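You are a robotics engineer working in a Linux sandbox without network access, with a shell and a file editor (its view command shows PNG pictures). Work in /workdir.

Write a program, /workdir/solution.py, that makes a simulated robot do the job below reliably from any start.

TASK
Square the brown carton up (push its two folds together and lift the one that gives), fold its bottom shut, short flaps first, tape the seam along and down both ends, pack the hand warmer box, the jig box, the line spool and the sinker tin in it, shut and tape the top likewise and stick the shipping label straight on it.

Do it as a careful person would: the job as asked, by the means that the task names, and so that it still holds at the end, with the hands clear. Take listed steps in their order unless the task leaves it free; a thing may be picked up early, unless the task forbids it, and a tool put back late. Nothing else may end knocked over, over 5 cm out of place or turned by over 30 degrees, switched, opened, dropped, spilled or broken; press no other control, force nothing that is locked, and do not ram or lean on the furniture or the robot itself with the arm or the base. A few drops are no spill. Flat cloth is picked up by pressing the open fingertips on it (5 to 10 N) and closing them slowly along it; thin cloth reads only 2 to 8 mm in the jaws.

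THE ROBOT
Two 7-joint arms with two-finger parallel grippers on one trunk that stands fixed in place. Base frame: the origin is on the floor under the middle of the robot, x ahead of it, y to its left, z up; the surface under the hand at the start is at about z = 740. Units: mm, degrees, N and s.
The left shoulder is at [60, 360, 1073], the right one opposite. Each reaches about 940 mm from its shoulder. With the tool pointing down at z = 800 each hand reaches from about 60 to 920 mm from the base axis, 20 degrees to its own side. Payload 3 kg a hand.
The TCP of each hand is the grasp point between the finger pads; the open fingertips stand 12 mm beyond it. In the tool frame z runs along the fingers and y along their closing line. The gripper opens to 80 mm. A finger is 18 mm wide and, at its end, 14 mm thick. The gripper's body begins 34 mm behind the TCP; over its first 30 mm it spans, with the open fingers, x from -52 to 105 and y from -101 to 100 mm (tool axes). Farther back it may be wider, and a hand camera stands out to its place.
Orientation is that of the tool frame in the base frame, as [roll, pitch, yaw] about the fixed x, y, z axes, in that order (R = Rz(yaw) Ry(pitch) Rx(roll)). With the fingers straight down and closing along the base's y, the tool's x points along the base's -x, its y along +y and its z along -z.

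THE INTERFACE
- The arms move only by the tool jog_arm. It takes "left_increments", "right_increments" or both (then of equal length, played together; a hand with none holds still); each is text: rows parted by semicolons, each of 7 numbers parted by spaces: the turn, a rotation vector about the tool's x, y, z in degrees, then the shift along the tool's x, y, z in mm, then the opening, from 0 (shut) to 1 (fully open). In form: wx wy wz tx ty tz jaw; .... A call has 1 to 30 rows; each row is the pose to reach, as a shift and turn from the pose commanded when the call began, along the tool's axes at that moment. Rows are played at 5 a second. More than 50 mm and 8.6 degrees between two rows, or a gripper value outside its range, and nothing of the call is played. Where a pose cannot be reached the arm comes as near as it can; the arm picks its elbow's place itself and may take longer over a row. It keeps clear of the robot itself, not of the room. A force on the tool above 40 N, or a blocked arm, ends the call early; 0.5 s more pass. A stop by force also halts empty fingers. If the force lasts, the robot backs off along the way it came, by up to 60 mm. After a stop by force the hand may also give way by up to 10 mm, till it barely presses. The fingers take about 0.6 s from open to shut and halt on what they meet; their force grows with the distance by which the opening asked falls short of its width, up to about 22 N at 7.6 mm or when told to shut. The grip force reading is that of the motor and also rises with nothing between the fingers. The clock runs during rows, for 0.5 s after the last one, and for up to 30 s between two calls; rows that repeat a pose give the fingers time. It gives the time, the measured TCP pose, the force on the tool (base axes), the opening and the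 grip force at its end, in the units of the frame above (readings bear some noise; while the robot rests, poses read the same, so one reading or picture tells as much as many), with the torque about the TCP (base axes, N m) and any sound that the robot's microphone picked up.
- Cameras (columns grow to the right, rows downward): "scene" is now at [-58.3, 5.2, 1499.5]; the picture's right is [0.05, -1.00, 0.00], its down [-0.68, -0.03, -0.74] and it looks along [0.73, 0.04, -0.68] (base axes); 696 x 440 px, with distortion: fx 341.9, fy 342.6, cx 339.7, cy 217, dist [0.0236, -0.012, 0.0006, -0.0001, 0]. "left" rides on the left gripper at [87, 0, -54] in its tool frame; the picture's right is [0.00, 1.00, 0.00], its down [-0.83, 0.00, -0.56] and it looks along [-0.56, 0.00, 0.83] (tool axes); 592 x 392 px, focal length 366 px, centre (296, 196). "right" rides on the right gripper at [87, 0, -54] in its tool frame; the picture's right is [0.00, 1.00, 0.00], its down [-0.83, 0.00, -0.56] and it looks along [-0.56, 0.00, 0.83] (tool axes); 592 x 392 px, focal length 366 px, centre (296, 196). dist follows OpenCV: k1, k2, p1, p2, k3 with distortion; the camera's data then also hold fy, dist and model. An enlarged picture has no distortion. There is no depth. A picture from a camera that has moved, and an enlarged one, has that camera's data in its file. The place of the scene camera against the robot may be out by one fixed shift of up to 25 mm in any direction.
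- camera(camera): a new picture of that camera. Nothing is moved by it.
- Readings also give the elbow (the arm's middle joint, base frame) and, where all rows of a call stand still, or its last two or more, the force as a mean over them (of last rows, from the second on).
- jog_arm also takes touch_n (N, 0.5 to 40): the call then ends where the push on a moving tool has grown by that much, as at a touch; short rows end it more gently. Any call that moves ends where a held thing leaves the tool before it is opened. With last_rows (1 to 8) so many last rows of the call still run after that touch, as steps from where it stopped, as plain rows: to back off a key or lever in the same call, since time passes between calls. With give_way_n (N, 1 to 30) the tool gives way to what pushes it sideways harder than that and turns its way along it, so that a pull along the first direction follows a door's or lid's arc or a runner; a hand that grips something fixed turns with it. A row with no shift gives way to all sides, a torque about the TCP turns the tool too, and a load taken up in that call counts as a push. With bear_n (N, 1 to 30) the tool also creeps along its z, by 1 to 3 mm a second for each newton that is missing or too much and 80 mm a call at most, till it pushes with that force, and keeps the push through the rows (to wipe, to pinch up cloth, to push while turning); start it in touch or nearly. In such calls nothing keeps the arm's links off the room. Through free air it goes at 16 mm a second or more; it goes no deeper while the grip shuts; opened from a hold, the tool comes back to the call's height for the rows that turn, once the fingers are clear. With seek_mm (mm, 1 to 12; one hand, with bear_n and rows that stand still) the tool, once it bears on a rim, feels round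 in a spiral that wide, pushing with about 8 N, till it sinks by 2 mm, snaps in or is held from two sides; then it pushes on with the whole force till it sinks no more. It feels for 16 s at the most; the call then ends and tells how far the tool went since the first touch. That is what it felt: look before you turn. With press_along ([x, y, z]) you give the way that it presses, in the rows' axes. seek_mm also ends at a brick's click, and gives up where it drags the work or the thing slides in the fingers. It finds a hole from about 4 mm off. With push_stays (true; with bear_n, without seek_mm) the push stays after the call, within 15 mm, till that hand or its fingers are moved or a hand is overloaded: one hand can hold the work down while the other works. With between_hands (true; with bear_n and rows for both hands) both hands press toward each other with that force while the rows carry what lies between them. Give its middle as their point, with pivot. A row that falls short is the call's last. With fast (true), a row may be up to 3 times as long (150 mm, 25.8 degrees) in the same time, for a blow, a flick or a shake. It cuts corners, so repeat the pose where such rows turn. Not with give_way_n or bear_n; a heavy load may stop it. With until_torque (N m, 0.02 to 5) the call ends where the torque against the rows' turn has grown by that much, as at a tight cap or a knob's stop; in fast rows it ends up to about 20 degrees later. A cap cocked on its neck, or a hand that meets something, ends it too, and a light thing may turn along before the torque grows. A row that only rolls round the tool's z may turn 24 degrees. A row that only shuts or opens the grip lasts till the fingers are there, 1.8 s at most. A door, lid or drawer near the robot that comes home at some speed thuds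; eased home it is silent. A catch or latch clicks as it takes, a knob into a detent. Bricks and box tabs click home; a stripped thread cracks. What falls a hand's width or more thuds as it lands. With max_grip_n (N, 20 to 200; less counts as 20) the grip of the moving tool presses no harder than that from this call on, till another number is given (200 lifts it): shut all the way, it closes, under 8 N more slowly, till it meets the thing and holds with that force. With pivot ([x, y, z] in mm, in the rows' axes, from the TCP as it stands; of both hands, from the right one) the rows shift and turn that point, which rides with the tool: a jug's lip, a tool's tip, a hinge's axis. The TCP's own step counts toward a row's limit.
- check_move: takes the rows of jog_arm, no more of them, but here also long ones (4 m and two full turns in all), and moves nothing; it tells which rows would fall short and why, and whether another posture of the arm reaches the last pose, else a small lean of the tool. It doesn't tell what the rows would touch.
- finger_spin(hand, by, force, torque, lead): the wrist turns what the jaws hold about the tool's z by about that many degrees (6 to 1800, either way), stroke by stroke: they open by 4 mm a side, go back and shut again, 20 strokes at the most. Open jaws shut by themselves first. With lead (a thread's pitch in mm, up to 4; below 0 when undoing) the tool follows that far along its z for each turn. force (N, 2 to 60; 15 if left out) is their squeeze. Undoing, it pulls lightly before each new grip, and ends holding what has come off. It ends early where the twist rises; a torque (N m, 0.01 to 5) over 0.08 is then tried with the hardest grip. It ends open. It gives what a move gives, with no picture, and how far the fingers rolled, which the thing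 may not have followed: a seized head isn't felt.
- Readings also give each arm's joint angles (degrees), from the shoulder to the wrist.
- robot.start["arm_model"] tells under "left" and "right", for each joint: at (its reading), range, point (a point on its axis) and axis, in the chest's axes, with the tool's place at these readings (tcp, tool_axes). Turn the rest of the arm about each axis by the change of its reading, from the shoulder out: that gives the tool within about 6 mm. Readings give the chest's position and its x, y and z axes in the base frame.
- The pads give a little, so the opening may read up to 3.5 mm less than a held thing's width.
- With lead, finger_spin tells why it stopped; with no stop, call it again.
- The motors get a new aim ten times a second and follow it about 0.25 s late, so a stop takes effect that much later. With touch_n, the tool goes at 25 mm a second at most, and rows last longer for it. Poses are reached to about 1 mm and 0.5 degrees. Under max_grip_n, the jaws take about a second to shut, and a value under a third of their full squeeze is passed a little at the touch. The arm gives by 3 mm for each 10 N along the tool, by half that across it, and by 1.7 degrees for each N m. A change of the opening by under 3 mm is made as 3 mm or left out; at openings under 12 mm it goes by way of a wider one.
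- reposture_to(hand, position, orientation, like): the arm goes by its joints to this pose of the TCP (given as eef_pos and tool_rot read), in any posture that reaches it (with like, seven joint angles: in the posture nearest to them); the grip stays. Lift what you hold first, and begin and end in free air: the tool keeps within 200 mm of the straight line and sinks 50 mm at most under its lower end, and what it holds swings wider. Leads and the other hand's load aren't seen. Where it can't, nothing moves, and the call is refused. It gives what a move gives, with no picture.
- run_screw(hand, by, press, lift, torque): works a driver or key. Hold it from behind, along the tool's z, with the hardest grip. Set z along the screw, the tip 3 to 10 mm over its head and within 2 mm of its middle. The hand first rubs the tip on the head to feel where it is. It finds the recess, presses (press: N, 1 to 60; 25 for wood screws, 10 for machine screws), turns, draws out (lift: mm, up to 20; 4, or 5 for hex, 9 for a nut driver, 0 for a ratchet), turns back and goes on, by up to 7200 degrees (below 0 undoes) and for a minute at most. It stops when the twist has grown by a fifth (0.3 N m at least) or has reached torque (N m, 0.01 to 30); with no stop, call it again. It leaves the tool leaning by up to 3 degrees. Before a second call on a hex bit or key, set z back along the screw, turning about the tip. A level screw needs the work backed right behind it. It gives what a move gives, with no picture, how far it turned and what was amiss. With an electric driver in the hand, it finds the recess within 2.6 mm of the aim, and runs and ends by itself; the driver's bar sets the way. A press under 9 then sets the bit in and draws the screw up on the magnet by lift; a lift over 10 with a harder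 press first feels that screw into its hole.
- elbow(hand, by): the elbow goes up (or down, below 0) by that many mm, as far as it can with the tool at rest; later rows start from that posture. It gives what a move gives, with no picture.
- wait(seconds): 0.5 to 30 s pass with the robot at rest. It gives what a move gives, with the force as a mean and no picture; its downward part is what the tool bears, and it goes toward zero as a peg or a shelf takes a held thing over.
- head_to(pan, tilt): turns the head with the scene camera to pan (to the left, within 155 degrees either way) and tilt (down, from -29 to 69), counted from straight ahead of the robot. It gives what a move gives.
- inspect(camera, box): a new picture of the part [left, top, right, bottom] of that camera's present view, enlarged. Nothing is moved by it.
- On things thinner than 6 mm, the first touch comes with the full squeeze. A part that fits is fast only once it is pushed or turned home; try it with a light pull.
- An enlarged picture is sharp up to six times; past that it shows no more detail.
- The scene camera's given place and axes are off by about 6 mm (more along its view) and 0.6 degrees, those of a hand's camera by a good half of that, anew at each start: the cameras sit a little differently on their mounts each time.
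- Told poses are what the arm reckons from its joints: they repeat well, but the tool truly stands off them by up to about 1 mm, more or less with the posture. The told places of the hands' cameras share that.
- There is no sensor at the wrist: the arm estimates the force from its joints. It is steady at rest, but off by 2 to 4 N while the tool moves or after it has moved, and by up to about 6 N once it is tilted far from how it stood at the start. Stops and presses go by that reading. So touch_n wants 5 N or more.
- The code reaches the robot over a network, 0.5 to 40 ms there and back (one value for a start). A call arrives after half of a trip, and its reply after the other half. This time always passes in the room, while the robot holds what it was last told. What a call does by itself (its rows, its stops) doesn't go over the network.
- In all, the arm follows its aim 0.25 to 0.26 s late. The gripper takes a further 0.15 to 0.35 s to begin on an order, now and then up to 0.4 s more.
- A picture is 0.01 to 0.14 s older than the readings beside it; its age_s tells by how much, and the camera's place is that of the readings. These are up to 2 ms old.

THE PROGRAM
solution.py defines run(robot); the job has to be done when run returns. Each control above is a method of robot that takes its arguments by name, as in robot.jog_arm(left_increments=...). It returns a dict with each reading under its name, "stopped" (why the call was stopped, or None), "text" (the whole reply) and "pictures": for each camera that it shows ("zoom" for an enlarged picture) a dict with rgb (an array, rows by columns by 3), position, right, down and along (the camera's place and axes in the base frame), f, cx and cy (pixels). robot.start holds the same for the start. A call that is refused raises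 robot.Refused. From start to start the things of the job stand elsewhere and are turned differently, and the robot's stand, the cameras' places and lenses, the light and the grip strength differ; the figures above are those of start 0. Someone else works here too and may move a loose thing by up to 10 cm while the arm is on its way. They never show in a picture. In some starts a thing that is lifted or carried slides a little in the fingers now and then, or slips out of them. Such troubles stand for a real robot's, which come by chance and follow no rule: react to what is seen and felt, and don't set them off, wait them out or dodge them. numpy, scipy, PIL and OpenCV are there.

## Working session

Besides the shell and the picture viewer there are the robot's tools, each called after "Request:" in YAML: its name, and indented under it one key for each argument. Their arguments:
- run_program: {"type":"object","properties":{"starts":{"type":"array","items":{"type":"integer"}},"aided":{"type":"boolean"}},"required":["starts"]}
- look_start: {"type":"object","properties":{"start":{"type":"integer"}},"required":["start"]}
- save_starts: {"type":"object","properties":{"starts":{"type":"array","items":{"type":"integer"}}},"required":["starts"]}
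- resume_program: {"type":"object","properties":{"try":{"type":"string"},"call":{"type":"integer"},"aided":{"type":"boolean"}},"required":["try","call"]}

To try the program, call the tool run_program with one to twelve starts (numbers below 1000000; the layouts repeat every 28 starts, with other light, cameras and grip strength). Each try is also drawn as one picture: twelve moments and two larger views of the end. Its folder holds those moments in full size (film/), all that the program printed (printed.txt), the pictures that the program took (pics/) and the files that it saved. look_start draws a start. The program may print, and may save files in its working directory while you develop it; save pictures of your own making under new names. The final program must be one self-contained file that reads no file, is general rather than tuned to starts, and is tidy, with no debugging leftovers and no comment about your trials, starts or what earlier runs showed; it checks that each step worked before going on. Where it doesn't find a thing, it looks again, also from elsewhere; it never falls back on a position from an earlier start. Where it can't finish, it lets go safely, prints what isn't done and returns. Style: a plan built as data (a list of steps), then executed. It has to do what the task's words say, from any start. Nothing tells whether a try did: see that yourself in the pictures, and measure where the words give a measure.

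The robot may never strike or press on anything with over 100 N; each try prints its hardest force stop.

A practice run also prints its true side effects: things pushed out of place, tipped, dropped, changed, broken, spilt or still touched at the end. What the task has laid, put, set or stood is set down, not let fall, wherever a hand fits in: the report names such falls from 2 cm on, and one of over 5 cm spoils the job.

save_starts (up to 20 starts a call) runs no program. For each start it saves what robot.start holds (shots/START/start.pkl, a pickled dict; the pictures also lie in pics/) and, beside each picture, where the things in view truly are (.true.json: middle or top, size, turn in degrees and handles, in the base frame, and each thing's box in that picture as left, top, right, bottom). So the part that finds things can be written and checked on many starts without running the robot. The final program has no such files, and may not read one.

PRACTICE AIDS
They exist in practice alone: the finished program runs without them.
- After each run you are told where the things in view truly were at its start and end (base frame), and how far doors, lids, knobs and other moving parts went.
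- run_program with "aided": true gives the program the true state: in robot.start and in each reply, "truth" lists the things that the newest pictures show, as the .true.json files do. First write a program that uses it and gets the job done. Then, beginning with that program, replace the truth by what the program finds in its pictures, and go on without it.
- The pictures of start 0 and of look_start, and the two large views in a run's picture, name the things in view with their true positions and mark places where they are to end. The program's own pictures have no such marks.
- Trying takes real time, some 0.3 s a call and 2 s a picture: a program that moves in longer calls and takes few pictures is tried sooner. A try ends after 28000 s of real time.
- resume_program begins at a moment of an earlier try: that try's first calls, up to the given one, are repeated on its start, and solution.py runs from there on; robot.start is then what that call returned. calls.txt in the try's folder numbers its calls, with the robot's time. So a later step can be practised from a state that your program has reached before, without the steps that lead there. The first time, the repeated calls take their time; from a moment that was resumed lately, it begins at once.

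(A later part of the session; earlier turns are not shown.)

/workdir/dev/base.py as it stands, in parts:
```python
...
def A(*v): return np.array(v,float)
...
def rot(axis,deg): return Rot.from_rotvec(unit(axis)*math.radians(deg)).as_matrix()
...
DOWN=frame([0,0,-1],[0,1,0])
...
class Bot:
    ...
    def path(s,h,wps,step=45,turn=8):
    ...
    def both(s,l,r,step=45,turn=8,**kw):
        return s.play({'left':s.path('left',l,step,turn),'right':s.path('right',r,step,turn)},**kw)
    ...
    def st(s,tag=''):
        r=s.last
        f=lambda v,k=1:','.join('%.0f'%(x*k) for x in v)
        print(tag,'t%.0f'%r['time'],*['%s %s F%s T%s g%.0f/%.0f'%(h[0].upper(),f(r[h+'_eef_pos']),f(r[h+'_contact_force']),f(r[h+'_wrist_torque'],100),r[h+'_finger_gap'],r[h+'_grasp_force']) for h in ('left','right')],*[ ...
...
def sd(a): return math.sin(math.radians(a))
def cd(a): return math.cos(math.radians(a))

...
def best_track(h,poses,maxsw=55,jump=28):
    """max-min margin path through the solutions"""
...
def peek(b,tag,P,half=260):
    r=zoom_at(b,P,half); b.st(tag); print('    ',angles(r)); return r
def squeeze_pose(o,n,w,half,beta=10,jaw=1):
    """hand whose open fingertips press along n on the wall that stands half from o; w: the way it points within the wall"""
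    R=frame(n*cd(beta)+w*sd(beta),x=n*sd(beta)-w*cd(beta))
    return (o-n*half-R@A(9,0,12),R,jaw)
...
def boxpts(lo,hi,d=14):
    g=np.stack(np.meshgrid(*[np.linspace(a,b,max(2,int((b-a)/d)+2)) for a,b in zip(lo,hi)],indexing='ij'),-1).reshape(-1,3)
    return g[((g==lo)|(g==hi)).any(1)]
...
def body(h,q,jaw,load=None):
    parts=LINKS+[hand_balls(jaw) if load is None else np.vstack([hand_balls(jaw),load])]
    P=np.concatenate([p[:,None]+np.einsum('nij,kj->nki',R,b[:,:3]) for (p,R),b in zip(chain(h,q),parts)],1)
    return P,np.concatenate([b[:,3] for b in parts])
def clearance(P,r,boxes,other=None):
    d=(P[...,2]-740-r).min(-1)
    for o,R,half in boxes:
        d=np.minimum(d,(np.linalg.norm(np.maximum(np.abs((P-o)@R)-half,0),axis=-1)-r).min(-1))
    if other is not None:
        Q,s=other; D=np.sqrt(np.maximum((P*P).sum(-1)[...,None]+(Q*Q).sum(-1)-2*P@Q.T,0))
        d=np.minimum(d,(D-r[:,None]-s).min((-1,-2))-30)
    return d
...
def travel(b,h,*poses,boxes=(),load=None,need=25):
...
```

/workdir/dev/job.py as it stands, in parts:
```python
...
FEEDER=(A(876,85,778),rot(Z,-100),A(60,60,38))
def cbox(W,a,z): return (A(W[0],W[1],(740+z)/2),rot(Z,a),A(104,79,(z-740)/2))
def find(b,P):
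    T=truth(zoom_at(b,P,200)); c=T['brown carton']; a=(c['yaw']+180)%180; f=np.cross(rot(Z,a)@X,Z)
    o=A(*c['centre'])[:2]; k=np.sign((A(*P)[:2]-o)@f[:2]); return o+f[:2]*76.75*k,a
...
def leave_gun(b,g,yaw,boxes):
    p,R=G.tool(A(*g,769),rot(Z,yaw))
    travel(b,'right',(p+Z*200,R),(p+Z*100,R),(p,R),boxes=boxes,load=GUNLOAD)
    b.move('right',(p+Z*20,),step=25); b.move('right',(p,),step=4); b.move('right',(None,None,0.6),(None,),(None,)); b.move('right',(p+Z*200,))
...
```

```bash
cd /workdir; cat dev/job.py; echo ------; cat dev/d1.py; echo ------; cat dev/f1.py; echo -----; cat util.py
```

```text
G=Gun(32,(-48,-16,8)); GUNLOAD=gun_balls(-G.R.T@G.T,G.R.T)
FEEDER=(A(876,85,778),rot(Z,-100),A(60,60,38))
def cbox(W,a,z): return (A(W[0],W[1],(740+z)/2),rot(Z,a),A(104,79,(z-740)/2))
def find(b,P):
    T=truth(zoom_at(b,P,200)); c=T['brown carton']; a=(c['yaw']+180)%180; f=np.cross(rot(Z,a)@X,Z)
    o=A(*c['centre'])[:2]; k=np.sign((A(*P)[:2]-o)@f[:2]); return o+f[:2]*76.75*k,a
def stand(b,o0,a0,W,a1,zc):
    o1=A(*W,zc)
    def at(s,up):
        u=rot(Z,a0+(a1-a0)*s)@X; o=o0+(o1-o0)*s+Z*up
        p,R=pinch_pose(o,u,90*s,-1,-20,16); k=p-box_frame(u,90*s)[:,2]*60; Q=rot(u,3*s)
        return k+Q@(p-k),Q@R
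    p,R=at(0,0); f=np.cross(rot(Z,a0)@X,Z)
    b.move('right',(None,None,0.5))
    travel(b,'right',(p-f*70+Z*50,R),(p-f*50,R),*[at(s,40) for s in np.linspace(0,1,12)],boxes=[FEEDER,(o0,rot(Z,a0),A(104,127,79))])
    b.move('right',(p-f*50,),(p,),step=15); b.move('right',(None,None,0),(None,),(None,))
    b.move('right',at(0,40),step=8)
    b.move('right',*[at(s,40+30*math.sin(math.pi*s)) for s in np.linspace(0,1,16)])
    b.move('right',at(1,12),step=10); b.move('right',at(1,-1),step=3); b.st('down')
    b.move('right',(None,None,0.4),(None,),(None,)); b.move('right',(b.cmd['right'][0]+Z*70,))
def shorts(b,W,a,z0):
    rim=A(*W,z0-6); u=rot(Z,a)@X
    def at(th,gap=0,up=0):
        r=np.interp(th,[0,90,145],[44,42,42]); lean=np.interp(th,[0,60,100,145],[20,25,22,6])
        return [short_pose(rim+Z*up,-u,th,r,lean,-1,gap),short_pose(rim+Z*up,u,th,r,lean,1,gap)]
    def go(*ps,**kw): b.both([p[0] for p in ps],[p[1] for p in ps],**kw)
    b.both([(None,None,1)],[(None,None,1)])
    for i,h in ((1,'right'),(0,'left')): travel(b,h,at(0,25,60)[i],*[at(t)[i] for t in (0,45,90,145)],boxes=[FEEDER,cbox(W,a,z0+76)])
    go(at(0,15)); go(*[at(t) for t in np.linspace(-8,150,26)]); b.r.wait(seconds=20)
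    go(*[at(t) for t in np.linspace(150,75,8)[1:]],at(75,20,70))
def longs(b,W,a,z0):
    rim=A(*W,z0-6); u=rot(Z,a)@X; f=np.cross(u,Z)
    def at(th,gap=0,up=0):
        r=np.interp(th,[0,90],[56,50])
        return [long2(rim+Z*up,-f,u,th,r,30,10,1,gap,s=2),long2(rim+Z*up,f,-u,th,r,30,10,1,gap,s=2)]
    def go(*ps,**kw): b.both([p[0] for p in ps],[p[1] for p in ps],**kw)
    b.both([(b.cmd['left'][0]+u*80+Z*40,None,1)],[(b.cmd['right'][0]-u*80+Z*40,None,1)])
    for i,h in enumerate(('left','right')): travel(b,h,at(0,25,60)[i],*[at(t)[i] for t in (0,30,60,90)],boxes=[FEEDER,cbox(W,a,z0+76)])
    go(at(0,15)); go(*[at(t) for t in np.linspace(-8,94,24)]); b.r.wait(seconds=25); b.st('long')
    go(*[at(t) for t in np.linspace(94,45,6)],at(45,20,60))
    b.both([(b.cmd['left'][0]+u*100+Z*50,)],[(b.cmd['right'][0]-u*150+Z*50,)])
def hold(top,t,s,lean,sidelean,yaw,off=0):
    f=np.cross(t,Z); z=-Z*cd(lean)-t*sd(lean); z=z*cd(sidelean)-f*sd(sidelean)
    R=frame(z,x=rot(Z,yaw)@t); low=min((R@A(x,y,0))[2] for x in (-9,9) for y in (-12,12))
    return top+t*s+f*off-R@A(0,0,12)-Z*low,R
def up(pose,d): return (pose[0]+Z*d,pose[1])
def take_gun(b,g,yaw,boxes):
    p,R=G.tool(A(*g,769),rot(Z,yaw))
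    b.move('right',(None,None,0.6)); travel(b,'right',(p+Z*100,R),(p,R),(p+Z*100,R),(p+Z*250,R),boxes=boxes)
    b.move('right',(p+Z*20,),step=20); b.move('right',(p,),step=5)
    b.move('right',(None,None,0),(None,),(None,),(None,),(None,))
    b.move('right',(p+Z*60,),step=15); b.move('right',(p+Z*250,))
def leave_gun(b,g,yaw,boxes):
    p,R=G.tool(A(*g,769),rot(Z,yaw))
    travel(b,'right',(p+Z*200,R),(p+Z*100,R),(p,R),boxes=boxes,load=GUNLOAD)
    b.move('right',(p+Z*20,),step=25); b.move('right',(p,),step=4); b.move('right',(None,None,0.6),(None,),(None,)); b.move('right',(p+Z*200,))
def tape(b,W,a,z0):
    top=A(*W,z0); t=rot(Z,a)@X; f=np.cross(t,Z); boxes=[FEEDER,cbox(W,a,z0+45)]
    h1=hold(top,t,60,8,0,0); h2=hold(top,t,65,30,34,-90,57)
    b.move('left',(None,None,0.6)); travel(b,'left',up(h1,85),h1,up(h1,30),up(h2,30),h2,boxes=boxes)
    b.move('left',up(h1,10),step=15); b.move('left',up(h1,-6),step=4); b.st('hold')
    def at(s,z,ps,n=(0,0),F=0):
        p,R=G.at(top+t*s+Z*z,ps,t); force=(t*n[0]+Z*n[1])*F; arm=top+t*s+Z*z-p
        return p+force*0.22+np.cross(np.cross(arm,force),arm)*2.97e-5,R
    def show(tag,pic=False):
        p,R=b.pose('right'); Rg=R@G.R.T; ro=p-Rg@G.T+Rg@ROLLER-top; F=A(*b.last['right_contact_force']); FL=A(*b.last['left_contact_force'])
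        snd=[l[7:] for l in b.last['text'].split('\n') if 'hear' in l]
        print(tag,'ro %.1f %.1f F %.1f %.1f L %.0f %.0f'%(ro@t,ro[2],F@t,F[2],FL@t,FL[2]),*snd,*((angles(zoom_at(b,top,170)),np.round(b.last['right_joint angles'])) if pic else ())); return ro@t
    P0,P1=-5,-62
    seq=[(-180,40,P0),(-130,-45,P0),(-115,-45,P0),(-115,0,P0),(-100,12,P0),(-50,12,P0),(0,12,-20),(40,12,-35),(70,12,-48),(100,12,P1),(115,0,P1),(115,-50,P1),(115,-50,-35)]
    travel(b,'right',*[at(*s) for s in seq],boxes=boxes,load=GUNLOAD)
    b.move('right',at(-135,-45,P0),step=20); b.move('right',at(-115.5,-45,P0,(1,0),6),step=4); s0=show('wall',True)
    top=top+t*(s0+115.5)
    b.move('right',*[at(-115.5,z,P0,(1,0),5) for z in np.linspace(-45,-4,8)]); show('up')
    b.move('right',*[at(-103.5-12*cd(k),12*sd(k),P0,(cd(k),-sd(k)),3) for k in np.linspace(0,90,7)]); show('corner')
    b.move('right',*[at(s,12,P0,(0,-1),8) for s in np.linspace(-98,-50,8)]); show('top')
    b.move('left',up(h1,25),step=10); b.move('left',(*up(h2,25),0)); b.move('left',up(h2,8),step=8); b.move('left',up(h2,-6),step=3); show('moved',True)
    b.move('right',*[at(s,12,np.interp(s,[-50,100],[P0,P1]),(0,-1),7) for s in np.linspace(-50,100,22)]); show('end')
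    b.move('right',*[at(103.5+12*sd(k),12*cd(k),P1,(-sd(k),-cd(k)),4) for k in np.linspace(0,90,7)]); show('corner')
    b.move('right',*[at(115.5,z,P1,(-1,0),5) for z in np.linspace(-5,-48,8)]); show('down',True)
    for ps in (-50,-42,-36,-30):
        b.move('right',at(115.5,-48,ps,(-1,0),4),turn=2); show(ps)
    b.move('right',at(150,-48,-45),step=5); show('off',True)
    b.move('right',at(170,60,-45),step=15); show('away')
    b.move('left',up(h2,40),(h2[0]+Z*80+f*60+t*60,))
------
def square(b,c,ex,ey):
    def left(tl,dy=0,dz=0):
        R=frame(-Z*cd(tl)-ey*sd(tl),x=ey)
        return (c+ey*(102+dy)+Z*(4+dz+18*(sd(tl)-sd(12)))-R@A(-9,0,12),R,0.75)
    RR=frame(-Z*cd(10)+ey*sd(10),y=ey)
    pR=c-ey*(250+8)+Z*9.2-RR@A(0,-40,12)
    b.both([left(12,8,80)],[(pR+Z*80,RR,1)])
    b.both([left(12,6,15)],[(pR+Z*15,RR,1)])
    b.both([left(12,6)],[(pR,RR,1)],step=6)
    b.move('left',left(12))
    b.move('right',(pR+ey*25,),touch_n=6,step=4)
    p0=b.cmd['right'][0]+ey*9
    def arc(th):
        slide=np.interp(th,[15,30,55,75,90,150],[0,4,7,12,14,14])
        return p0+ey*150*(1-cd(th))+Z*(150*sd(th)-slide)
    b.move('right',(p0,))
    for a0,a1 in [(0,12),(12,55),(55,105)]:
        aa=np.linspace(a0,a1,9)[1:]
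        b.both([left(np.interp(a,[30,70],[12,25]),max(0,a-78)*1.3,max(0,a-95)*3) for a in aa],[(arc(a),) for a in aa])
        peek(b,a1,c+Z*70)
    b.move('left',left(25,150,200))
    b.move('right',*[(arc(a),) for a in np.linspace(105,138,6)]); peek(b,'lim',c+Z*70)
    b.last=b.r.wait(seconds=25); peek(b,'held',c+Z*70)
    b.move('right',*[(arc(a),) for a in np.linspace(138,80,10)])
    b.move('right',(b.cmd['right'][0]-ey*10+Z*50,))
    return peek(b,'free',c+Z*70)
def turn(b,o0,u0,o1,u1,t0,t1,off,gap=0.5):
    """off: grip point in (forward, up) at the start"""
    def poses(s,half,lift=0):
        u=unit(u0+(u1-u0)*s); f=np.cross(u,Z); t=t0+(t1-t0)*s; R=rot(u,t0-t)
        g=o0+(o1-o0)*s+R@(f*off[0]+Z*off[1])+Z*lift; w=-Z*cd(t)+f*sd(t)
        return squeeze_pose(g,-u,w,half,jaw=gap),squeeze_pose(g,u,w,half,jaw=gap)
    def go(*ps,**kw): b.both([p[0] for p in ps],[p[1] for p in ps],**kw)
    seq=[poses(0,130,120),poses(0,130)]+[poses(s,100,30) for s in np.linspace(0,1,7)]+[poses(1,130)]
    for i,h in enumerate(('left','right')):
        m,qs=best_track(h,[p[i][:2] for p in seq]); print(h,m,qs[0].round())
        b.move(h,(None,None,gap)); b.goto(h,*seq[0][i][:2],like=qs[0][:7])
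    go(poses(0,130)); go(poses(0,110),step=8); go(poses(0,100),step=3); b.st('squeezed')
    go(poses(0,100,15),step=8)
    go(*[poses(s,100,15+45*math.sin(math.pi*s)) for s in np.linspace(0,1,14)[1:]]); peek(b,'turned',o1)
    go(poses(1,100,0),step=4); b.st('down')
    go(poses(1,115),step=5); go(poses(1,150,30),poses(1,160,150))
    return peek(b,'free',o1)
def run(robot):
    b=Bot(robot)
    ex,ey=X,Y; c=A(700,-125,740)
    r=square(b,c,ex,ey); T=truth(r)
    o=c+A(0,-9,78)
    turn(b,o,ey,A(640,-100,867),Y,38,-52,(0,20))
------
def run(robot):
    b=Bot(robot); W=A(640,-90)
    b.both([(A(500,330,1100),)],[(b.cmd['right'][0]+A(-60,-60,80),None,0.5)])
    stand(b,A(691,-129,818.5),83,W,128,866)
    W,a=find(b,A(*W,866)); print(W,a)
    shorts(b,W,a,919); longs(b,W,a,919)
    W,a=find(b,A(*W,866)); print(W,a)
    take_gun(b,(749,-461),6,[FEEDER,cbox(W,a,965)])
    tape(b,W,a,919)
-----
import json,sys,numpy as np,cv2
sys.path.insert(0,'/workdir/dev')
from base import *
from PIL import Image
def load(p):
    p=p[:-4] if p.endswith('.png') else p
    d=json.load(open(p+'.json')); d['rgb']=np.array(Image.open(p+'.png').convert('RGB')); return d
def ortho(pic,o,ex,ey,xr,yr,s=3,grid=20):
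    xs=np.arange(xr[0],xr[1],1/s); ys=np.arange(yr[1],yr[0],-1/s)
    P=A(*o)+xs[None,:,None]*A(*ex)+ys[:,None,None]*A(*ey)
    uv=project(pic,P).astype(np.float32)-0.5
    im=cv2.remap(pic['rgb'],uv[...,0],uv[...,1],cv2.INTER_CUBIC)
    if grid:
        ov=im.copy()
        for x in range(int(np.ceil(xr[0]/grid))*grid,xr[1],grid):
            u=int((x-xr[0])*s); cv2.line(ov,(u,0),(u,im.shape[0]),(255,0,0) if x==0 else (255,255,0),1); cv2.putText(im,str(x),(u+1,10),0,0.35,(255,255,255),1); cv2.putText(ov,str(x),(u+1,10),0,0.35,(255,255,255),1)
        for y in range(int(np.ceil(yr[0]/grid))*grid,yr[1],grid):
            v=int((yr[1]-y)*s); cv2.line(ov,(0,v),(im.shape[1],v),(255,0,0) if y==0 else (255,255,0),1); cv2.putText(im,str(y),(1,v-1),0,0.35,(255,255,255),1); cv2.putText(ov,str(y),(1,v-1),0,0.35,(255,255,255),1)
        im=cv2.addWeighted(im,0.65,ov,0.35,0)
    return im
def stack(ims,path,horiz=True):
    if horiz:
        h=max(i.shape[0] for i in ims); W=np.hstack([np.pad(i,((0,h-i.shape[0]),(0,4),(0,0))) for i in ims])
    else:
        w=max(i.shape[1] for i in ims); W=np.vstack([np.pad(i,((0,4),(0,w-i.shape[1]),(0,0))) for i in ims])
    if path: Image.fromarray(W).save(path)
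    return W
def ray(pic,u,v):
    return A(*pic['position']),unit(A(*pic['along'])+A(*pic['right'])*(u-pic['cx'])/pic['f']+A(*pic['down'])*(v-pic['cy'])/pic.get('fy',pic['f']))
def tri(*obs):
    M=np.zeros((3,3)); b=np.zeros(3)
    for pic,u,v in obs:
        o,d=ray(pic,u,v); Q=np.eye(3)-np.outer(d,d); M+=Q; b+=Q@o
    return np.linalg.solve(M,b)
```

View /workdir/start0/pics/000_scene.png

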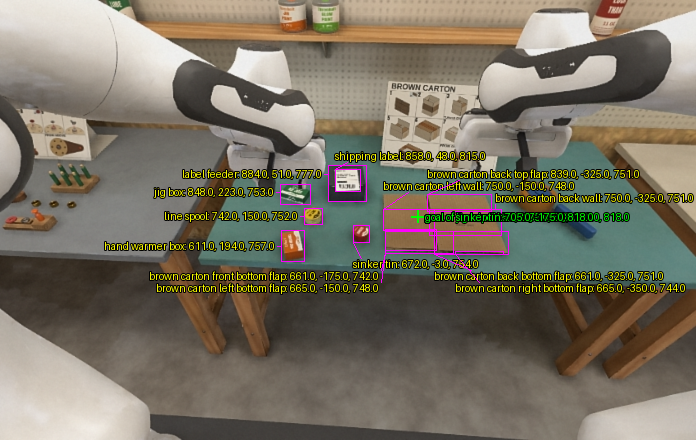

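```bash
cd /workdir; cat tab.py; python tab.py 2>&1 | head -40; ls shots/0 shots/0/pics; cat shots/0/pics/*scene.true.json | head -c 3500
```

```text
import json,pickle,sys
names=['brown carton','brown carton inside','blue tape gun','label feeder','shipping label','hand warmer box','jig box','line spool','sinker tin']
allk={}
for s in range(28):
    T={}
    for c in ['scene','right','left']:
        try: d=json.load(open(f'shots/{s}/pics/000_{c}.true.json'))
        except: continue
        for t in d['things']: T[t['name']]=t
    allk[s]=T
seen=set()
for s,T in allk.items(): seen|=set(T)
print(seen)
for n in sorted(seen):
    if 'flap' in n or 'wall' in n: continue
    print(n)
    for s,T in allk.items():
        if n in T:
            t=T[n]; print('  ',s,t.get('centre',t.get('top')),t.get('size'),t.get('yaw'),t.get('handles',''))
{'brown carton back wall', 'brown carton left bottom flap', 'brown carton left wall', 'brown carton back top flap', 'brown carton', 'sinker tin', 'brown carton right bottom flap', 'brown carton inside', 'hand warmer box', 'line spool', 'brown carton left top flap', 'brown carton front top flap', 'blue tape gun', 'brown carton back bottom flap', 'brown carton front bottom flap', 'label feeder', 'shipping label', 'jig box'}
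blue tape gun
   1 [746.0, -576.0, 769.0] [307.0, 125.0, 58.0] 4.0 [[654.0, -600.0, 769.0]]
   4 [808.0, -571.0, 769.0] [307.0, 125.0, 58.0] 33.0 [[739.0, -636.0, 769.0]]
   6 [749.0, -461.0, 769.0] [307.0, 125.0, 58.0] 6.0 [[658.0, -488.0, 769.0]]
   12 [807.0, -558.0, 769.0] [307.0, 125.0, 58.0] 16.0 [[722.0, -600.0, 769.0]]
   13 [731.0, -538.0, 769.0] [307.0, 125.0, 58.0] -6.0 [[636.0, -545.0, 769.0]]
   16 [743.0, -542.0, 769.0] [307.0, 125.0, 58.0] 32.0 [[673.0, -606.0, 769.0]]
   18 [661.0, -571.0, 769.0] [307.0, 125.0, 58.0] 15.0 [[575.0, -612.0, 769.0]]
   19 [727.0, -494.0, 769.0] [307.0, 125.0, 58.0] 1.0 [[634.0, -514.0, 769.0]]
   23 [683.0, -571.0, 769.0] [307.0, 125.0, 58.0] 23.0 [[604.0, -623.0, 769.0]]
brown carton
   0 [750.0, -175.0, 742.0] [200.0, 101.0, 4.0] -90.0 
   2 [700.0, -175.0, 742.0] [200.0, 101.0, 4.0] -90.0 
   3 [680.0, -193.0, 742.0] [200.0, 101.0, 4.0] -91.0 
   7 [700.0, -175.0, 742.0] [200.0, 101.0, 4.0] -90.0 
   8 [650.0, -275.0, 742.0] [200.0, 101.0, 4.0] -90.0 
   9 [650.0, -175.0, 742.0] [200.0, 101.0, 4.0] -90.0 
   10 [650.0, -125.0, 742.0] [200.0, 101.0, 4.0] -90.0 
   11 [700.0, -275.0, 742.0] [200.0, 101.0, 4.0] -90.0 
   12 [700.0, -175.0, 742.0] [200.0, 101.0, 4.0] -90.0 
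   13 [700.0, -125.0, 742.0] [200.0, 101.0, 4.0] -90.0 
   14 [698.0, -166.0, 742.0] [200.0, 101.0, 4.0] -85.0 
   15 [700.0, -125.0, 742.0] [200.0, 101.0, 4.0] -90.0 
   16 [661.0, -128.0, 742.0] [200.0, 101.0, 4.0] -94.0 
   17 [650.0, -275.0, 742.0] [200.0, 101.0, 4.0] -90.0 
   18 [577.0, -214.0, 742.0] [200.0, 101.0, 4.0] -88.0 
   20 [600.0, -225.0, 742.0] [200.0, 101.0, 4.0] -90.0 
   21 [700.0, -125.0, 742.0] [200.0, 101.0, 4.0] -90.0 
   22 [700.0, -225.0, 742.0] [200.0, 101.0, 4.0] -90.0 
   23 [650.0, -225.0, 742.0] [200.0, 101.0, 4.0] -90.0 
   24 [700.0, -125.0, 742.0] [200.0, 101.0, 4.0] -90.0 
   25 [650.0, -225.0, 742.0] [200.0, 101.0, 4.0] -90.0 
   26 [650.0, -225.0, 742.0] [200.0, 101.0, 4.0] -90.0 
   27 [650.0, -125.0, 742.0] [200.0, 101.0, 4.0] -90.0 
brown carton inside
   0 [705.0, -175.0, 818.0] [188.0, 138.0] -90.0 
   1 [676.0, -195.0, 818.0] [188.0, 138.0] -100.0 
   2 [655.0, -175.0, 818.0] [188.0, 138.0] -90.0 
   3 [635.0, -192.0, 818.0] [188.0, 138.0] -91.0 
shots/0:
pics
start.pkl

shots/0/pics:
000_left.json
000_left.png
000_left.true.json
000_right.json
000_right.png
000_right.true.json
000_scene.json
000_scene.png
000_scene.true.json
{"time_s": 0.0, "things": [{"name": "brown carton", "centre": [750.0, -175.0, 742.0], "size": [200.0, 101.0, 4.0], "yaw": -90.0, "tilt": 0, "foot_top_z": [740.0, 743.0]}, {"name": "hand warmer box", "centre": [611.0, 194.0, 757.0], "size": [80.0, 52.0, 34.0], "yaw": 17.0, "tilt": 0, "foot_top_z": [740.0, 774.0], "box": [281, 230, 304, 261]}, {"name": "brown carton inside", "top": [705.0, -175.0, 818.0], "size": [188.0, 138.0], "yaw": -90.0}, {"name": "jig box", "centre": [848.0, 223.0, 753.0], "size": [85.0, 50.0, 26.0], "yaw": -110.0, "tilt": 0, "foot_top_z": [740.0, 766.0], "box": [280, 184, 310, 204]},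 {"name": "line spool", "centre": [742.0, 150.0, 752.0], "size": [54.0, 54.0, 24.0], "yaw": -27.0, "tilt": 0, "foot_top_z": [740.0, 764.0], "box": [304, 208, 322, 224]}, {"name": "sinker tin", "centre": [672.0, -3.0, 754.0], "size": [49.0, 49.0, 28.0], "yaw": -27.0, "tilt": 0, "foot_top_z": [740.0, 768.0], "box": [353, 225, 369, 242]}, {"name": "shipping label", "centre": [858.0, 48.0, 815.0], "size": [76.0, 114.0, 0.0], "yaw": -84.0, "tilt": 0, "foot_top_z": [814.0, 816.0], "box": [335, 169, 360, 191]}, {"name": "brown carton back bottom flap", "centre": [661.0, -325.0, 751.0], "handles": [[631.0, -357.0, 751.0]], "moves": "turns", "axis": [0.0, -1.0, 0.0], "pivot": [699.0, -325.0, 751.0], "now": 0.0, "shut_open": [90.0, 0.0], "box": [434, 231, 508, 254]}, {"name": "brown carton right bottom flap", "centre": [665.0, -350.0, 744.0], "handles": [[635.0, -326.0, 744.0]], "moves": "turns", "axis": [0.0, 1.0, -0.03], "pivot": [703.0, -350.0, 744.0], "now": -0.0, "shut_open": [90.0, 0.0], "box": [455, 251, 503, 254]}, {"name": "brown carton front bottom flap", "centre": [661.0, -175.0, 742.0], "handles": [[631.0, -143.0, 742.0]], "moves": "turns", "axis": [0.0, 1.0, 0.0], "pivot": [699.0, -175.0, 742.0], "now": 0.0, "shut_open": [90.0, 0.0], "box": [385, 231, 453, 253]}, {"name": "brown carton left bottom flap", "centre": [665.0, -150.0, 748.0], "handles": [[635.0, -174.0, 749.0]], "moves": "turns", "axis": [0.0, -1.0, 0.03], "pivot": [703.0, -150.0, 748.0], "now": 0.0, "shut_open": [90.0, 0.0], "box": [385, 229, 436, 250]}, {"name": "brown carton back wall", "centre": [750.0, -325.0, 751.0], "moves": "turns", "axis": [-1.0, 0.0, 0.0], "pivot": [750.0, -425.0, 749.0], "now": 178.0, "shut_open": [90.0, 0.0], "box": [429, 209, 501, 235]}, {"name": "brown carton left wall", "centre":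 [750.0, -150.0, 748.0], "moves": "turns", "axis": [-1.0, 0.0, 0.0], "pivot": [750.0, -225.0, 749.0], "now": 2.0, "shut_open": [90.0, 0.0], "box": [383, 209, 434, 230]}, {"name": "brown carton back top flap", "centre": [839.0, -325.0, 751.0], "handles": [[869.0, -325.0, 751.0]], "moves": "turns", "axis": [0.0, 1.0, 0.0], "pivot": [801.0, -325.0, 751.0], "now": 0.0, "shut_open": [90.0, 0.0], "box": [427, 194, 491, 211]}, {"name": "label feeder", "centre": [884.0, 51.0, 777.0], "size": [120.0, 118.0, 75.0], "yaw": -84.0, "tilt": 0, "foot_top_z": [740.0, 815.0], "box": [328, 165, 366, 201]}]}
```

```bash
cd /workdir; cat > dev/k13.py <<'E'
import sys; sys.path.insert(0,'/workdir/dev')
from base import *
def poses(o0,a0,o1,a1,t0,off,s,half,lift,beta):
    u=rot(Z,a0+(a1-a0)*min(1,s*2))@X; f=np.cross(u,Z); t=t0-90*s; R=rot(u,t0-t)
    g=o0+(o1-o0)*s+R@(f*off[0]+Z*off[1])+Z*lift; w=-Z*cd(t)+f*sd(t)
    return squeeze_pose(g,-u,w,half,beta),squeeze_pose(g,u,w,half,beta)
for W in ((540,-60),(600,-80),(660,-80)):
  for a0 in (110,120,128):
    out=[]
    for t0 in (45,65,90):
        o0=A(*W,866); o1=A(W[0]+20,W[1]-30,818.5)
        seq=[poses(o0,a0,o1,92,t0,(-35,15),*k,12) for k in [(0,135,60),(0,130,0),(0,100,0)]+[(s,100,30) for s in np.linspace(0,1,9)]+[(1,100,0),(1,130,0)]]
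        ms=[]
        for i,h in enumerate(('left','right')):
            m,qs=best_track(h,[p[i][:2] for p in seq])
            c=-99
            if len(qs):
                P,r=body(h,qs,0.4); c=clearance(P,r,[]).min()
            ms.append('%d/%d'%(m,c))
        out.append(' '.join(ms))
    print(W,a0,' | '.join(out))
E
python dev/k13.py; grep -h . runs/022*/printed.txt | head -20
```

```text
(540, -60) 110 24/37 43/37 | 23/47 41/47 | 22/38 39/38
(540, -60) 120 8/37 43/37 | 9/47 41/47 | 14/38 39/38
(540, -60) 128 -5/37 43/37 | -3/47 41/47 | 5/38 39/37
(600, -80) 110 29/37 41/37 | 27/47 50/47 | 28/38 42/38
(600, -80) 120 9/37 41/37 | 9/47 48/47 | 14/38 42/38
(600, -80) 128 -4/37 40/37 | -4/47 40/47 | 1/38 38/37
(660, -80) 110 29/37 33/37 | 31/47 45/47 | 31/38 46/38
(660, -80) 120 14/37 33/37 | 13/47 37/47 | 16/37 35/37
(660, -80) 128 0/37 18/37 | -1/47 21/47 | 2/38 19/37
back camup 28 z750.5 N13 mu 0.49 moved 14.5
back camup 36 z750.6 N12 mu 0.42 moved 14.3
back camup 42 z750.6 N12 mu 0.53 moved 15.0
back camup 48 z750.8 N13 mu 0.06 moved 18.0
back back 24 z750.2 N13 mu 0.44 moved 14.6
back back 38 z750.3 N12 mu 0.48 moved 15.3
left camup 28 z751.0 N10 mu 0.34 moved 15.6
left camup 36 z751.2 N13 mu 0.32 moved 15.3
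left camup 42 z751.0 N12 mu 0.40 moved 15.0
left camup 48 z751.2 N12 mu -0.01 moved 18.6
left back 24 z750.8 N12 mu 0.33 moved 14.9
left back 38 z751.0 N13 mu 0.38 moved 15.3
```

```bash
cd /workdir; cat > dev/k13.py <<'E'
import sys; sys.path.insert(0,'/workdir/dev')
from base import *
def poses(o0,a0,o1,a1,t0,off,s,half,lift,beta):
    u=rot(Z,a0+(a1-a0)*min(1,s*2))@X; f=np.cross(u,Z); t=t0-90*s; R=rot(u,t0-t)
    g=o0+(o1-o0)*s+R@(f*off[0]+Z*off[1])+Z*lift; w=-Z*cd(t)+f*sd(t)
    return squeeze_pose(g,-u,w,half,beta),squeeze_pose(g,u,w,half,beta)
for W in ((540,-60),(660,-80)):
  for a0 in (120,128):
   for beta in (0,-8):
    out=[]
    for t0 in (30,45,65,90):
        o0=A(*W,866); o1=A(W[0]+20,W[1]-30,818.5)
        seq=[poses(o0,a0,o1,92,t0,(-35,15),*k,beta) for k in [(0,135,60),(0,130,0),(0,100,0)]+[(s,100,30) for s in np.linspace(0,1,9)]+[(1,100,0),(1,130,0)]]
        ms=[]
        for i,h in enumerate(('left',)):
            m,qs=best_track(h,[p[i][:2] for p in seq])
            c=-99
            if len(qs):
                P,r=body(h,qs,0.4); c=clearance(P,r,[]).min()
            ms.append('%d/%d'%(m,c))
        out.append(' '.join(ms))
    print(W,a0,beta,' | '.join(out),qs[0].round())
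E
python dev/k13.py
```

```text
(540, -60) 120 0 21/16 | 21/27 | 21/41 | 21/38 [ -59.   48.   76.  153.  134.   48. -113.   47.]
(540, -60) 120 -8 22/11 | 22/18 | 23/25 | 23/21 [ -58.   45.   75.  150.  122.   46. -101.   43.]
(540, -60) 128 0 16/16 | 16/27 | 16/41 | 16/37 [ -59.   57.   75.  155.  147.   51. -131.   56.]
(540, -60) 128 -8 19/11 | 19/18 | 20/25 | 20/21 [ -58.   50.   76.  153.  137.   48. -117.   49.]
(660, -80) 120 0 23/16 | 31/27 | 32/41 | 31/38 [-36.  37.  58. 134. 130.  52. -93.  30.]
(660, -80) 120 -8 31/11 | 38/18 | 39/25 | 39/21 [-20.  28.  40. 132. 122.  61. -79.  18.]
(660, -80) 128 0 20/16 | 20/27 | 20/41 | 19/38 [ -46.   55.   70.  135.  143.   44. -119.   50.]
(660, -80) 128 -8 28/11 | 29/18 | 30/25 | 30/21 [-37.  39.  61. 134. 133.  50. -97.  34.]
```

```bash
cd /workdir; cat >> dev/job.py <<'E'
def tumble(b,W0,a0,W1,a1):
    o0=A(*W0,866); o1=A(*W1,818.5); t0=65; off=(-35,15)
    def poses(s,half,lift=0):
        u=rot(Z,a0+(a1-a0)*min(1,s*2))@X; f=np.cross(u,Z); t=t0-90*s; R=rot(u,t0-t)
        g=o0+(o1-o0)*s+R@(f*off[0]+Z*off[1])+Z*lift; w=-Z*cd(t)+f*sd(t)
        return squeeze_pose(g,-u,w,half,2,0.4),squeeze_pose(g,u,w,half,11,0.4)
    def go(*ps,**kw): b.both([p[0] for p in ps],[p[1] for p in ps],**kw)
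    seq=[poses(0,140,40),poses(0,130)]+[poses(s,100,30) for s in np.linspace(0,1,9)]+[poses(1,130)]
    b.both([(None,None,0.4)],[(None,None,0.4)])
    for i,h in enumerate(('left','right')): travel(b,h,*[p[i] for p in seq],boxes=[FEEDER,cbox(W0,a0,919)])
    go(poses(0,130)); go(poses(0,110),step=8); go(poses(0,98),step=3); b.st('squeezed')
    go(poses(0,98,15),step=8)
    go(*[poses(s,98,15+50*math.sin(math.pi*s)) for s in np.linspace(0,1,16)[1:]]); peek(b,'turned',o1)
    go(poses(1,98,0),step=4); b.st('down')
    go(poses(1,115),step=5); go(poses(1,150,30),poses(1,160,150))
    return peek(b,'free',o1)
E
cat > dev/g1.py <<'E'
def run(robot):
    b=Bot(robot); b.jaw['right']=0
    W,a=find(b,A(640,-82,866)); print(W,a)
    leave_gun(b,(749,-461),6,[FEEDER,cbox(W,a,919)])
    tumble(b,W,a,(680,-130),90)
E
cat dev/base.py dev/job.py dev/g1.py > solution.py; ls runs | tail -3
```

```text
040_start6
041_start6
042_start6
```

Request:
resume_program:
  try: "042_start6"
  call: 94
  aided: true

```text
start 6: the program ran to its end; ended at 260 s after 27 calls; force stops 0; side effects: none; picture: runs/043_start6/film.png
truly, at the start (base frame, mm): hand warmer box middle [706.0, 147.0, 757.0], turned -56.0 degrees; brown carton inside top [655.0, -125.0, 818.0], turned -90.0 degrees; jig box middle [605.0, 282.0, 753.0], turned 141.0 degrees; line spool middle [577.0, 178.0, 752.0], turned -171.0 degrees; sinker tin middle [710.0, 272.0, 754.0], turned -8.0 degrees; shipping label middle [851.0, 89.0, 815.0], turned -100.0 degrees; brown carton back bottom flap middle [611.0, -275.0, 751.0], turned to 0.0 degrees (shut 90.0, open 0.0); brown carton front bottom flap middle [611.0, -125.0, 742.0], turned to 0.0 degrees (shut 90.0, open 0.0); brown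 carton left bottom flap middle [615.0, -100.0, 748.0], turned to 0.0 degrees (shut 90.0, open 0.0); brown carton back wall middle [700.0, -275.0, 751.0], turned to 178.0 degrees (shut 90.0, open 0.0); brown carton left wall middle [700.0, -100.0, 748.0], turned to 2.0 degrees (shut 90.0, open 0.0); brown carton back top flap middle [789.0, -275.0, 751.0], turned to 0.0 degrees (shut 90.0, open 0.0); brown carton left top flap middle [785.0, -100.0, 748.0], turned to 0.0 degrees (shut 90.0, open 0.0); brown carton front top flap middle [789.0, -125.0, 742.0], turned to 0.0 degrees (shut 90.0, open 0.0); blue tape gun middle [749.0, -461.0, 769.0], turned 6.0 degrees
truly, at the end (base frame, mm): brown carton middle [681.0, -131.0, 895.0], turned -90.0 degrees; hand warmer box middle [706.0, 171.0, 757.0], turned -57.0 degrees; jig box middle [605.0, 282.0, 753.0], turned 141.0 degrees; line spool middle [577.0, 178.0, 752.0], turned -171.0 degrees; sinker tin middle [710.0, 272.0, 754.0], turned -8.0 degrees; shipping label middle [851.0, 90.0, 815.0], turned -101.0 degrees; brown carton left wall middle [681.0, -29.0, 818.0], turned to 89.9 degrees (shut 90.0, open 0.0); brown carton right wall middle [681.0, -233.0, 818.0], turned to 89.9 degrees (shut 90.0, open 0.0); brown carton left bottom flap middle [730.0, -67.0, 819.0], turned to 87.0 degrees (shut 90.0, open 0.0); brown carton left top flap middle [596.0, -30.0, 818.0], turned to 1.0 degrees (shut 90.0, open 0.0); brown carton right bottom flap middle [730.0, -195.0, 819.0], turned to 87.1 degrees (shut 90.0, open 0.0); brown carton right top flap middle [596.0, -233.0, 819.0], turned to 0.0 degrees (shut 90.0, open 0.0); brown carton front top flap middle [592.0, -131.0, 895.0], turned to 0.5 degrees (shut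 90.0, open 0.0); brown carton front bottom flap middle [756.0, -131.0, 866.0], turned to 50.9 degrees (shut 90.0, open 0.0); brown carton back bottom flap middle [756.0, -131.0, 772.0], turned to 51.4 degrees (shut 90.0, open 0.0); label feeder middle [876.0, 85.0, 777.0], turned -101.0 degrees
truly, parts that move: brown carton back bottom flap turns from 90 (shut) to 0 (open) degrees: 0 at the start, -2.9 to 90.3 on the way, 51.4 at the end; brown carton front bottom flap turns from 90 (shut) to 0 (open) degrees: 0 at the start, 0 to 90.3 on the way, 50.9 at the end; brown carton left bottom flap turns from 90 (shut) to 0 (open) degrees: 0 at the start, 0 to 143.7 on the way, 87 at the end; brown carton back wall turns from 90 (shut) to 0 (open) degrees: 178 at the start, 87.8 to 178 on the way, 90.1 at the end; brown carton left wall turns from 90 (shut) to 0 (open) degrees: 2 at the start, 2 to 92.2 on the way, 89.9 at the end; brown carton back top flap turns from 90 (shut) to 0 (open) degrees: 0 at the start, -1.2 to 2.1 on the way, 1.3 at the end; brown carton left top flap turns from 90 (shut) to 0 (open) degrees: 0 at the start, 0 to 1.2 on the way, 1 at the end; brown carton front top flap turns from 90 (shut) to 0 (open) degrees: 0 at the start, 0 to 1.1 on the way, 0.5 at the end
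[666.6487475  -48.01138589] 113.0
travel r 27 gap 1/7 1 [ -73.   34.   61.  121.  -51.   17. -165.]
travel l 41 gap 13/12 1 [-24.  30.  38. 132. 119.  62. -55.]
travel r 44 gap 37/25 0 [-10.  51.   8.  84.  69.  95. -21.]
squeezed t251 L 598,47,877 F-4,12,3 T9,-18,11 g32/0 R 686,-168,879 F7,-6,-1 T14,30,60 g32/0
turned t256 L 693,-14,859 F-1,12,-1 T-17,-26,28 g32/0 R 693,-248,863 F4,-7,-2 T-1,34,44 g32/1
     bbf=51.6 btf=1.3 bw=90 c=683,-130,909/-90/179 fbf=51 lbf=87.1 lw=90 rbf=87.1 rw=90
down t257 L 692,-15,848 F-6,13,8 T67,-76,69 g32/0 R 693,-248,848 F2,-8,0 T-2,15,35 g32/0
free t260 L 691,42,996 F2,5,-2 T-6,-17,19 g32/0 R 692,-304,997 F4,2,0 T-26,25,58 g32/0
     bbf=51.4 bw=90.1 c=681,-131,895/-90/180 fbf=50.9 lbf=87 lw=89.9 rbf=87.1 rw=89.9
```

```bash
cd /workdir; wc -l runs/042_start6/calls.txt runs/041_start6/calls.txt; tail -2 runs/042_start6/calls.txt | cut -c1-200; head -3 runs/042_start6/calls.txt | cut -c1-200
```

```text
  94 runs/042_start6/calls.txt
 143 runs/041_start6/calls.txt
 237 total
93 216.3 s jog_arm
94 217.8 s jog_arm
1 3.0 s jog_arm
2 4.0 s jog_arm
3 5.1 s jog_arm
```

```bash
cd /workdir; tail -22 runs/042_start6/printed.txt | cut -c1-220; ls -la --time-style=full-iso runs | tail -5; ls runs/042_start6 runs/042_start6/pics
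```

```text
travel r 45 gap -6/-9 0 [ -66.  -15.   73.  129.   47.   73. -147.]
long t123 L 683,-35,928 F1,5,2 T-32,-22,15 g80/0 R 589,-130,926 F-2,-1,6 T4,6,5 g79/0
[635.79391101 -82.66605096] 130.0
travel r 27 gap 119/25 0 [ -65.   45.   49.  116.  -76.   13. -147.]
travel l -40 gap -65/-68 0 [-90. -38. 114. 100.  43.  61. -39.]
hold t172 L 597,-36,932 F0,1,12 T-5,8,16 g47/0 R 703,-482,1027 F1,2,-6 T-5,30,-17 g22/41
travel r 14 gap 63/25 0 [-65.  55.  85. 110. -64.  16.   1.]
wall ro -115.3 -42.7 F -3.9 -5.7 L 2 12 rip bbf=90.3 bw=91.6 c=577,-132,866/-50/90 fbf=90.3 in=636,-82,911/-50 lbf=90 ltf=1.1 lw=88.4 rbf=90 rw=88.4 [-49.  34.  57. 115. -83.  -9.  35.]
up ro -114.9 -3.1 F -2.3 -3.8 L 2 12 rip
corner ro -104.5 11.3 F 1.2 -5.0 L 1 11
top ro -50.4 11.6 F 1.4 2.7 L 1 11 rip
moved ro -49.6 11.7 F 1.1 2.5 L 4 8 bbf=90.3 btf=1.1 bw=91.6 c=577,-131,866/-50/90 fbf=90.3 in=636,-82,911/-50 lbf=90 ltf=1.1 lw=88.4 rbf=90 [-59.  29.  74. 122. -75.  -4.  33.]
end ro 105.6 6.9 F 5.4 -0.6 L -1 7 rip, rip, rip, rip
corner ro 112.5 2.4 F 0.6 -5.0 L 0 7
down ro 114.7 -45.9 F 4.1 -4.5 L 1 8 rip bbf=90.3 btf=1.1 bw=91.6 c=578,-132,866/-50/90 fbf=90.3 in=636,-82,911/-50 lbf=90 lw=88.4 rbf=90 [128.  69. -66. 125.  78. -17. -60.]
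-50 ro 113.0 -46.3 F 3.8 -5.9 L -0 8 rip
-42 ro 113.3 -46.6 F 4.3 -5.3 L 0 8 snap
-36 ro 115.2 -46.4 F 5.1 -2.5 L 0 8
-30 ro 116.8 -47.0 F 7.0 -3.1 L -1 8
off ro 150.6 -48.3 F 2.7 -5.6 L -0 9 bbf=90.3 bw=91.6 c=584,-134,867/-48/90 fbf=90.3 in=640,-82,911/-48 lbf=90 lw=88.4 rbf=90 [123.  45. -62. 129.  65. -23. -52.]
SHORT right [ 450.  127. 1137.] [ 452.  124. 1113.] 0.2 [138.9, 61.7, -85.1, 127.9, 70.6, 1.4, -50.8] 
away ro 166.1 35.3 F 0.8 -4.7 L -0 10
drwxr-xr-x  4 agent agent 4096 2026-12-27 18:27:36.879727393 +0000 039_start6
drwxr-xr-x  4 agent agent 4096 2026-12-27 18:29:56.547721120 +0000 040_start6
drwxr-xr-x  4 agent agent 4096 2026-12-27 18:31:43.467716319 +0000 041_start6
drwxr-xr-x  4 agent agent 4096 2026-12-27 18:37:31.507700688 +0000 042_start6
drwxr-xr-x  4 agent agent 4096 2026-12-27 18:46:05.551677603 +0000 043_start6
runs/042_start6:
calls.txt
film
film.png
log.txt
pics
printed.txt
solution.py

runs/042_start6/pics:
026_zoom.json
026_zoom.png
042_scene.json
042_scene.png
043_zoom.json
043_zoom.png
070_zoom.json
070_zoom.png
092_zoom.json
092_zoom.png
102_zoom.json
102_zoom.png
106_zoom.json
106_zoom.png
113_zoom.json
113_zoom.png
```

View /workdir/runs/043_start6/film.png

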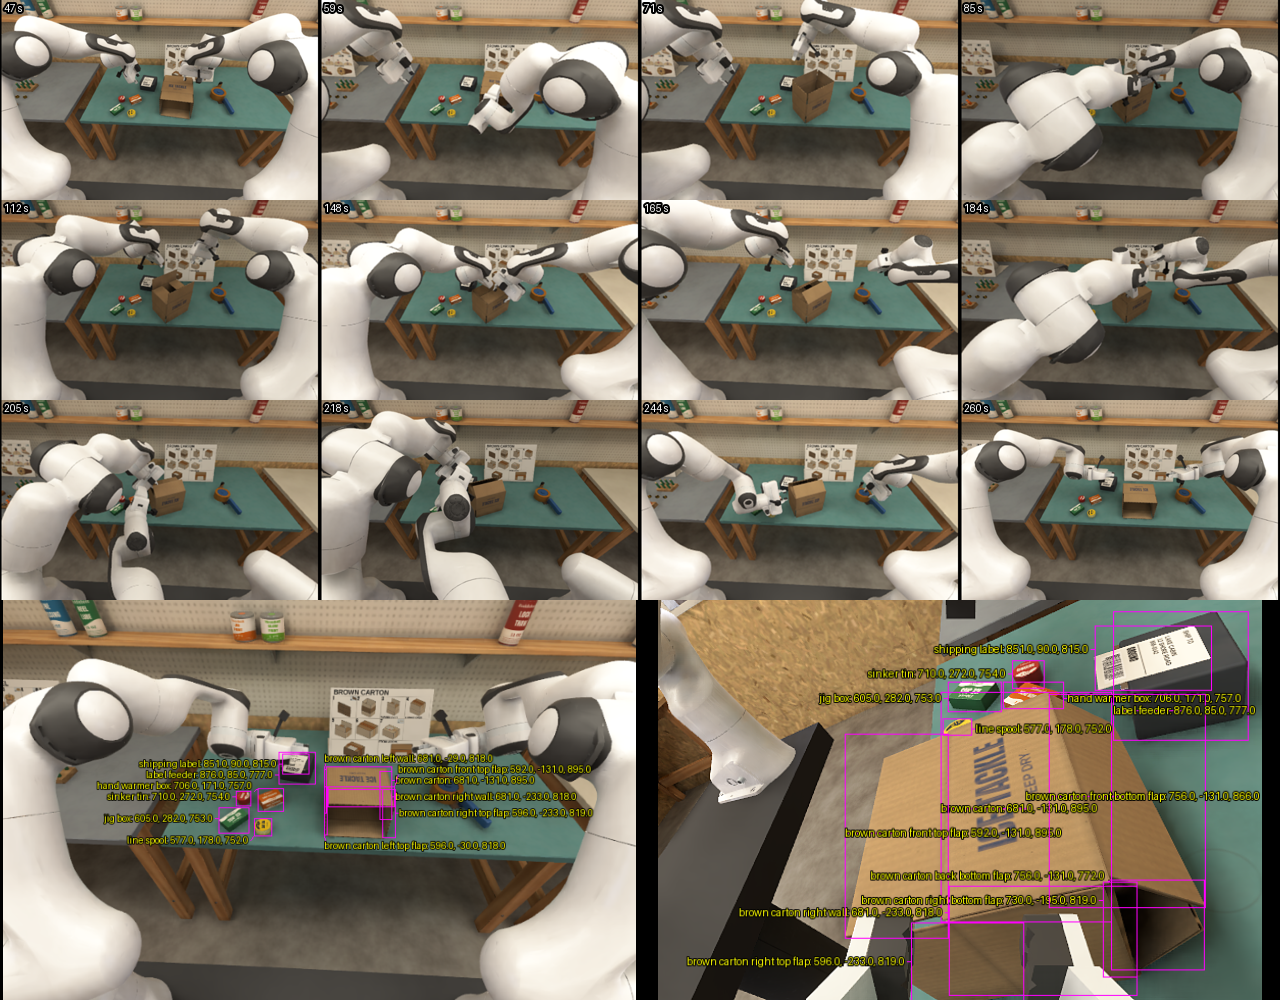

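```bash
cd /workdir; cat > dev/k14.py <<'E'
import sys; sys.path.insert(0,'/workdir/dev')
from base import *
# carton frame: x seam, y across, z from table
def hand(j):
    bs=[((-9,j,-6),(9,j+14,12)),((-9,-j-14,-6),(9,-j,12)),((-10,j,-34),(10,j+25,-6)),((-10,-j-25,-34),(10,-j,-6)),((-20,-101,-108),(20,101,-34)),((-52,-17,-82),(-20,17,-44)),((20,-15,-82),(105,15,-48))]
    P=np.vstack([boxpts(A(*lo),A(*hi),12) for lo,hi in bs])
    C=np.array([(44*cd(a),44*sd(a),z) for a in range(0,360,30) for z in (-108,-140,-170,-200)])
    return np.vstack([P,C])
H=hand(32)
def lowest(P,fs,fl,gap=3):
    """least z shift so all points clear"""
    need=(7+gap-P[:,2])
    for d,fa,zc in ((np.abs(P[:,0])-100+gap,fs,101),(np.abs(P[:,1])-75+gap,fl,106)):
        h=np.where(d>0,zc+gap+np.minimum(d/math.tan(math.radians(fa)),76*cd(fa)),-1e9)
        need=np.maximum(need,h-P[:,2])
    return need.max()
for fs,fl in ((15,15),(30,30),(15,45),(45,15),(45,45),(20,70),(60,60)):
    out=[]
    for s,f in ((0,0),(0,27),(0,45),(28,0),(28,27),(28,45),(55,0),(55,30)):
        best=(999,)
        for yaw in range(0,360,10):
            for pitch in range(-20,36,10):
                for roll in (-20,-10,0,10,20):
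                    R=rot(Z,yaw)@DOWN@rot(Y,pitch)@rot(X,roll)
                    c=R@A(0,0,4); c0=rot(Z,yaw)@DOWN@rot(X,roll)@A(0,0,13)   # item centre
                    p=A(s,f,0)-c-c0
                    z=lowest(H@R.T+p,fs,fl)-13-7
                    best=min(best,(max(z,0)+abs(roll)*0.2+abs(pitch)*0.05,z,yaw,pitch,roll))
        out.append('%d(%d,%d,%d)'%best[1:])
    print(fs,fl,' '.join(out))
E
python dev/k14.py
```

```text
15 15 57(90,20,0) 54(90,0,0) 63(270,30,0) 53(120,20,10) 60(250,30,-10) 60(110,-10,20) 72(120,20,20) 79(90,0,20)
30 30 44(120,10,0) 40(90,0,0) 47(90,-10,0) 31(70,10,20) 35(250,30,-10) 46(110,-10,20) 43(250,30,-20) 53(120,10,20)
15 45 46(50,0,0) 36(310,20,-10) 51(90,-10,0) 48(240,20,-10) 37(130,0,20) 46(110,0,20) 61(240,30,-20) 58(130,20,20)
45 15 46(90,20,0) 52(270,30,0) 58(250,30,10) 44(100,20,10) 48(240,30,0) 53(300,30,-20) 51(90,20,20) 59(120,0,20)
45 45 41(90,10,0) 37(90,0,0) 41(90,-10,0) 29(110,20,10) 30(280,20,-20) 32(300,20,-20) 37(250,30,-20) 37(130,0,20)
20 70 34(240,0,0) 26(230,10,10) 43(90,0,0) 38(240,20,-10) 25(130,10,20) 40(110,0,20) 50(0,0,0) 52(320,-10,-20)
60 60 39(60,0,0) 30(310,10,-10) 39(90,-10,0) 23(120,10,10) 23(290,20,-20) 23(290,20,-20) 32(120,30,20) 34(130,0,20)
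```

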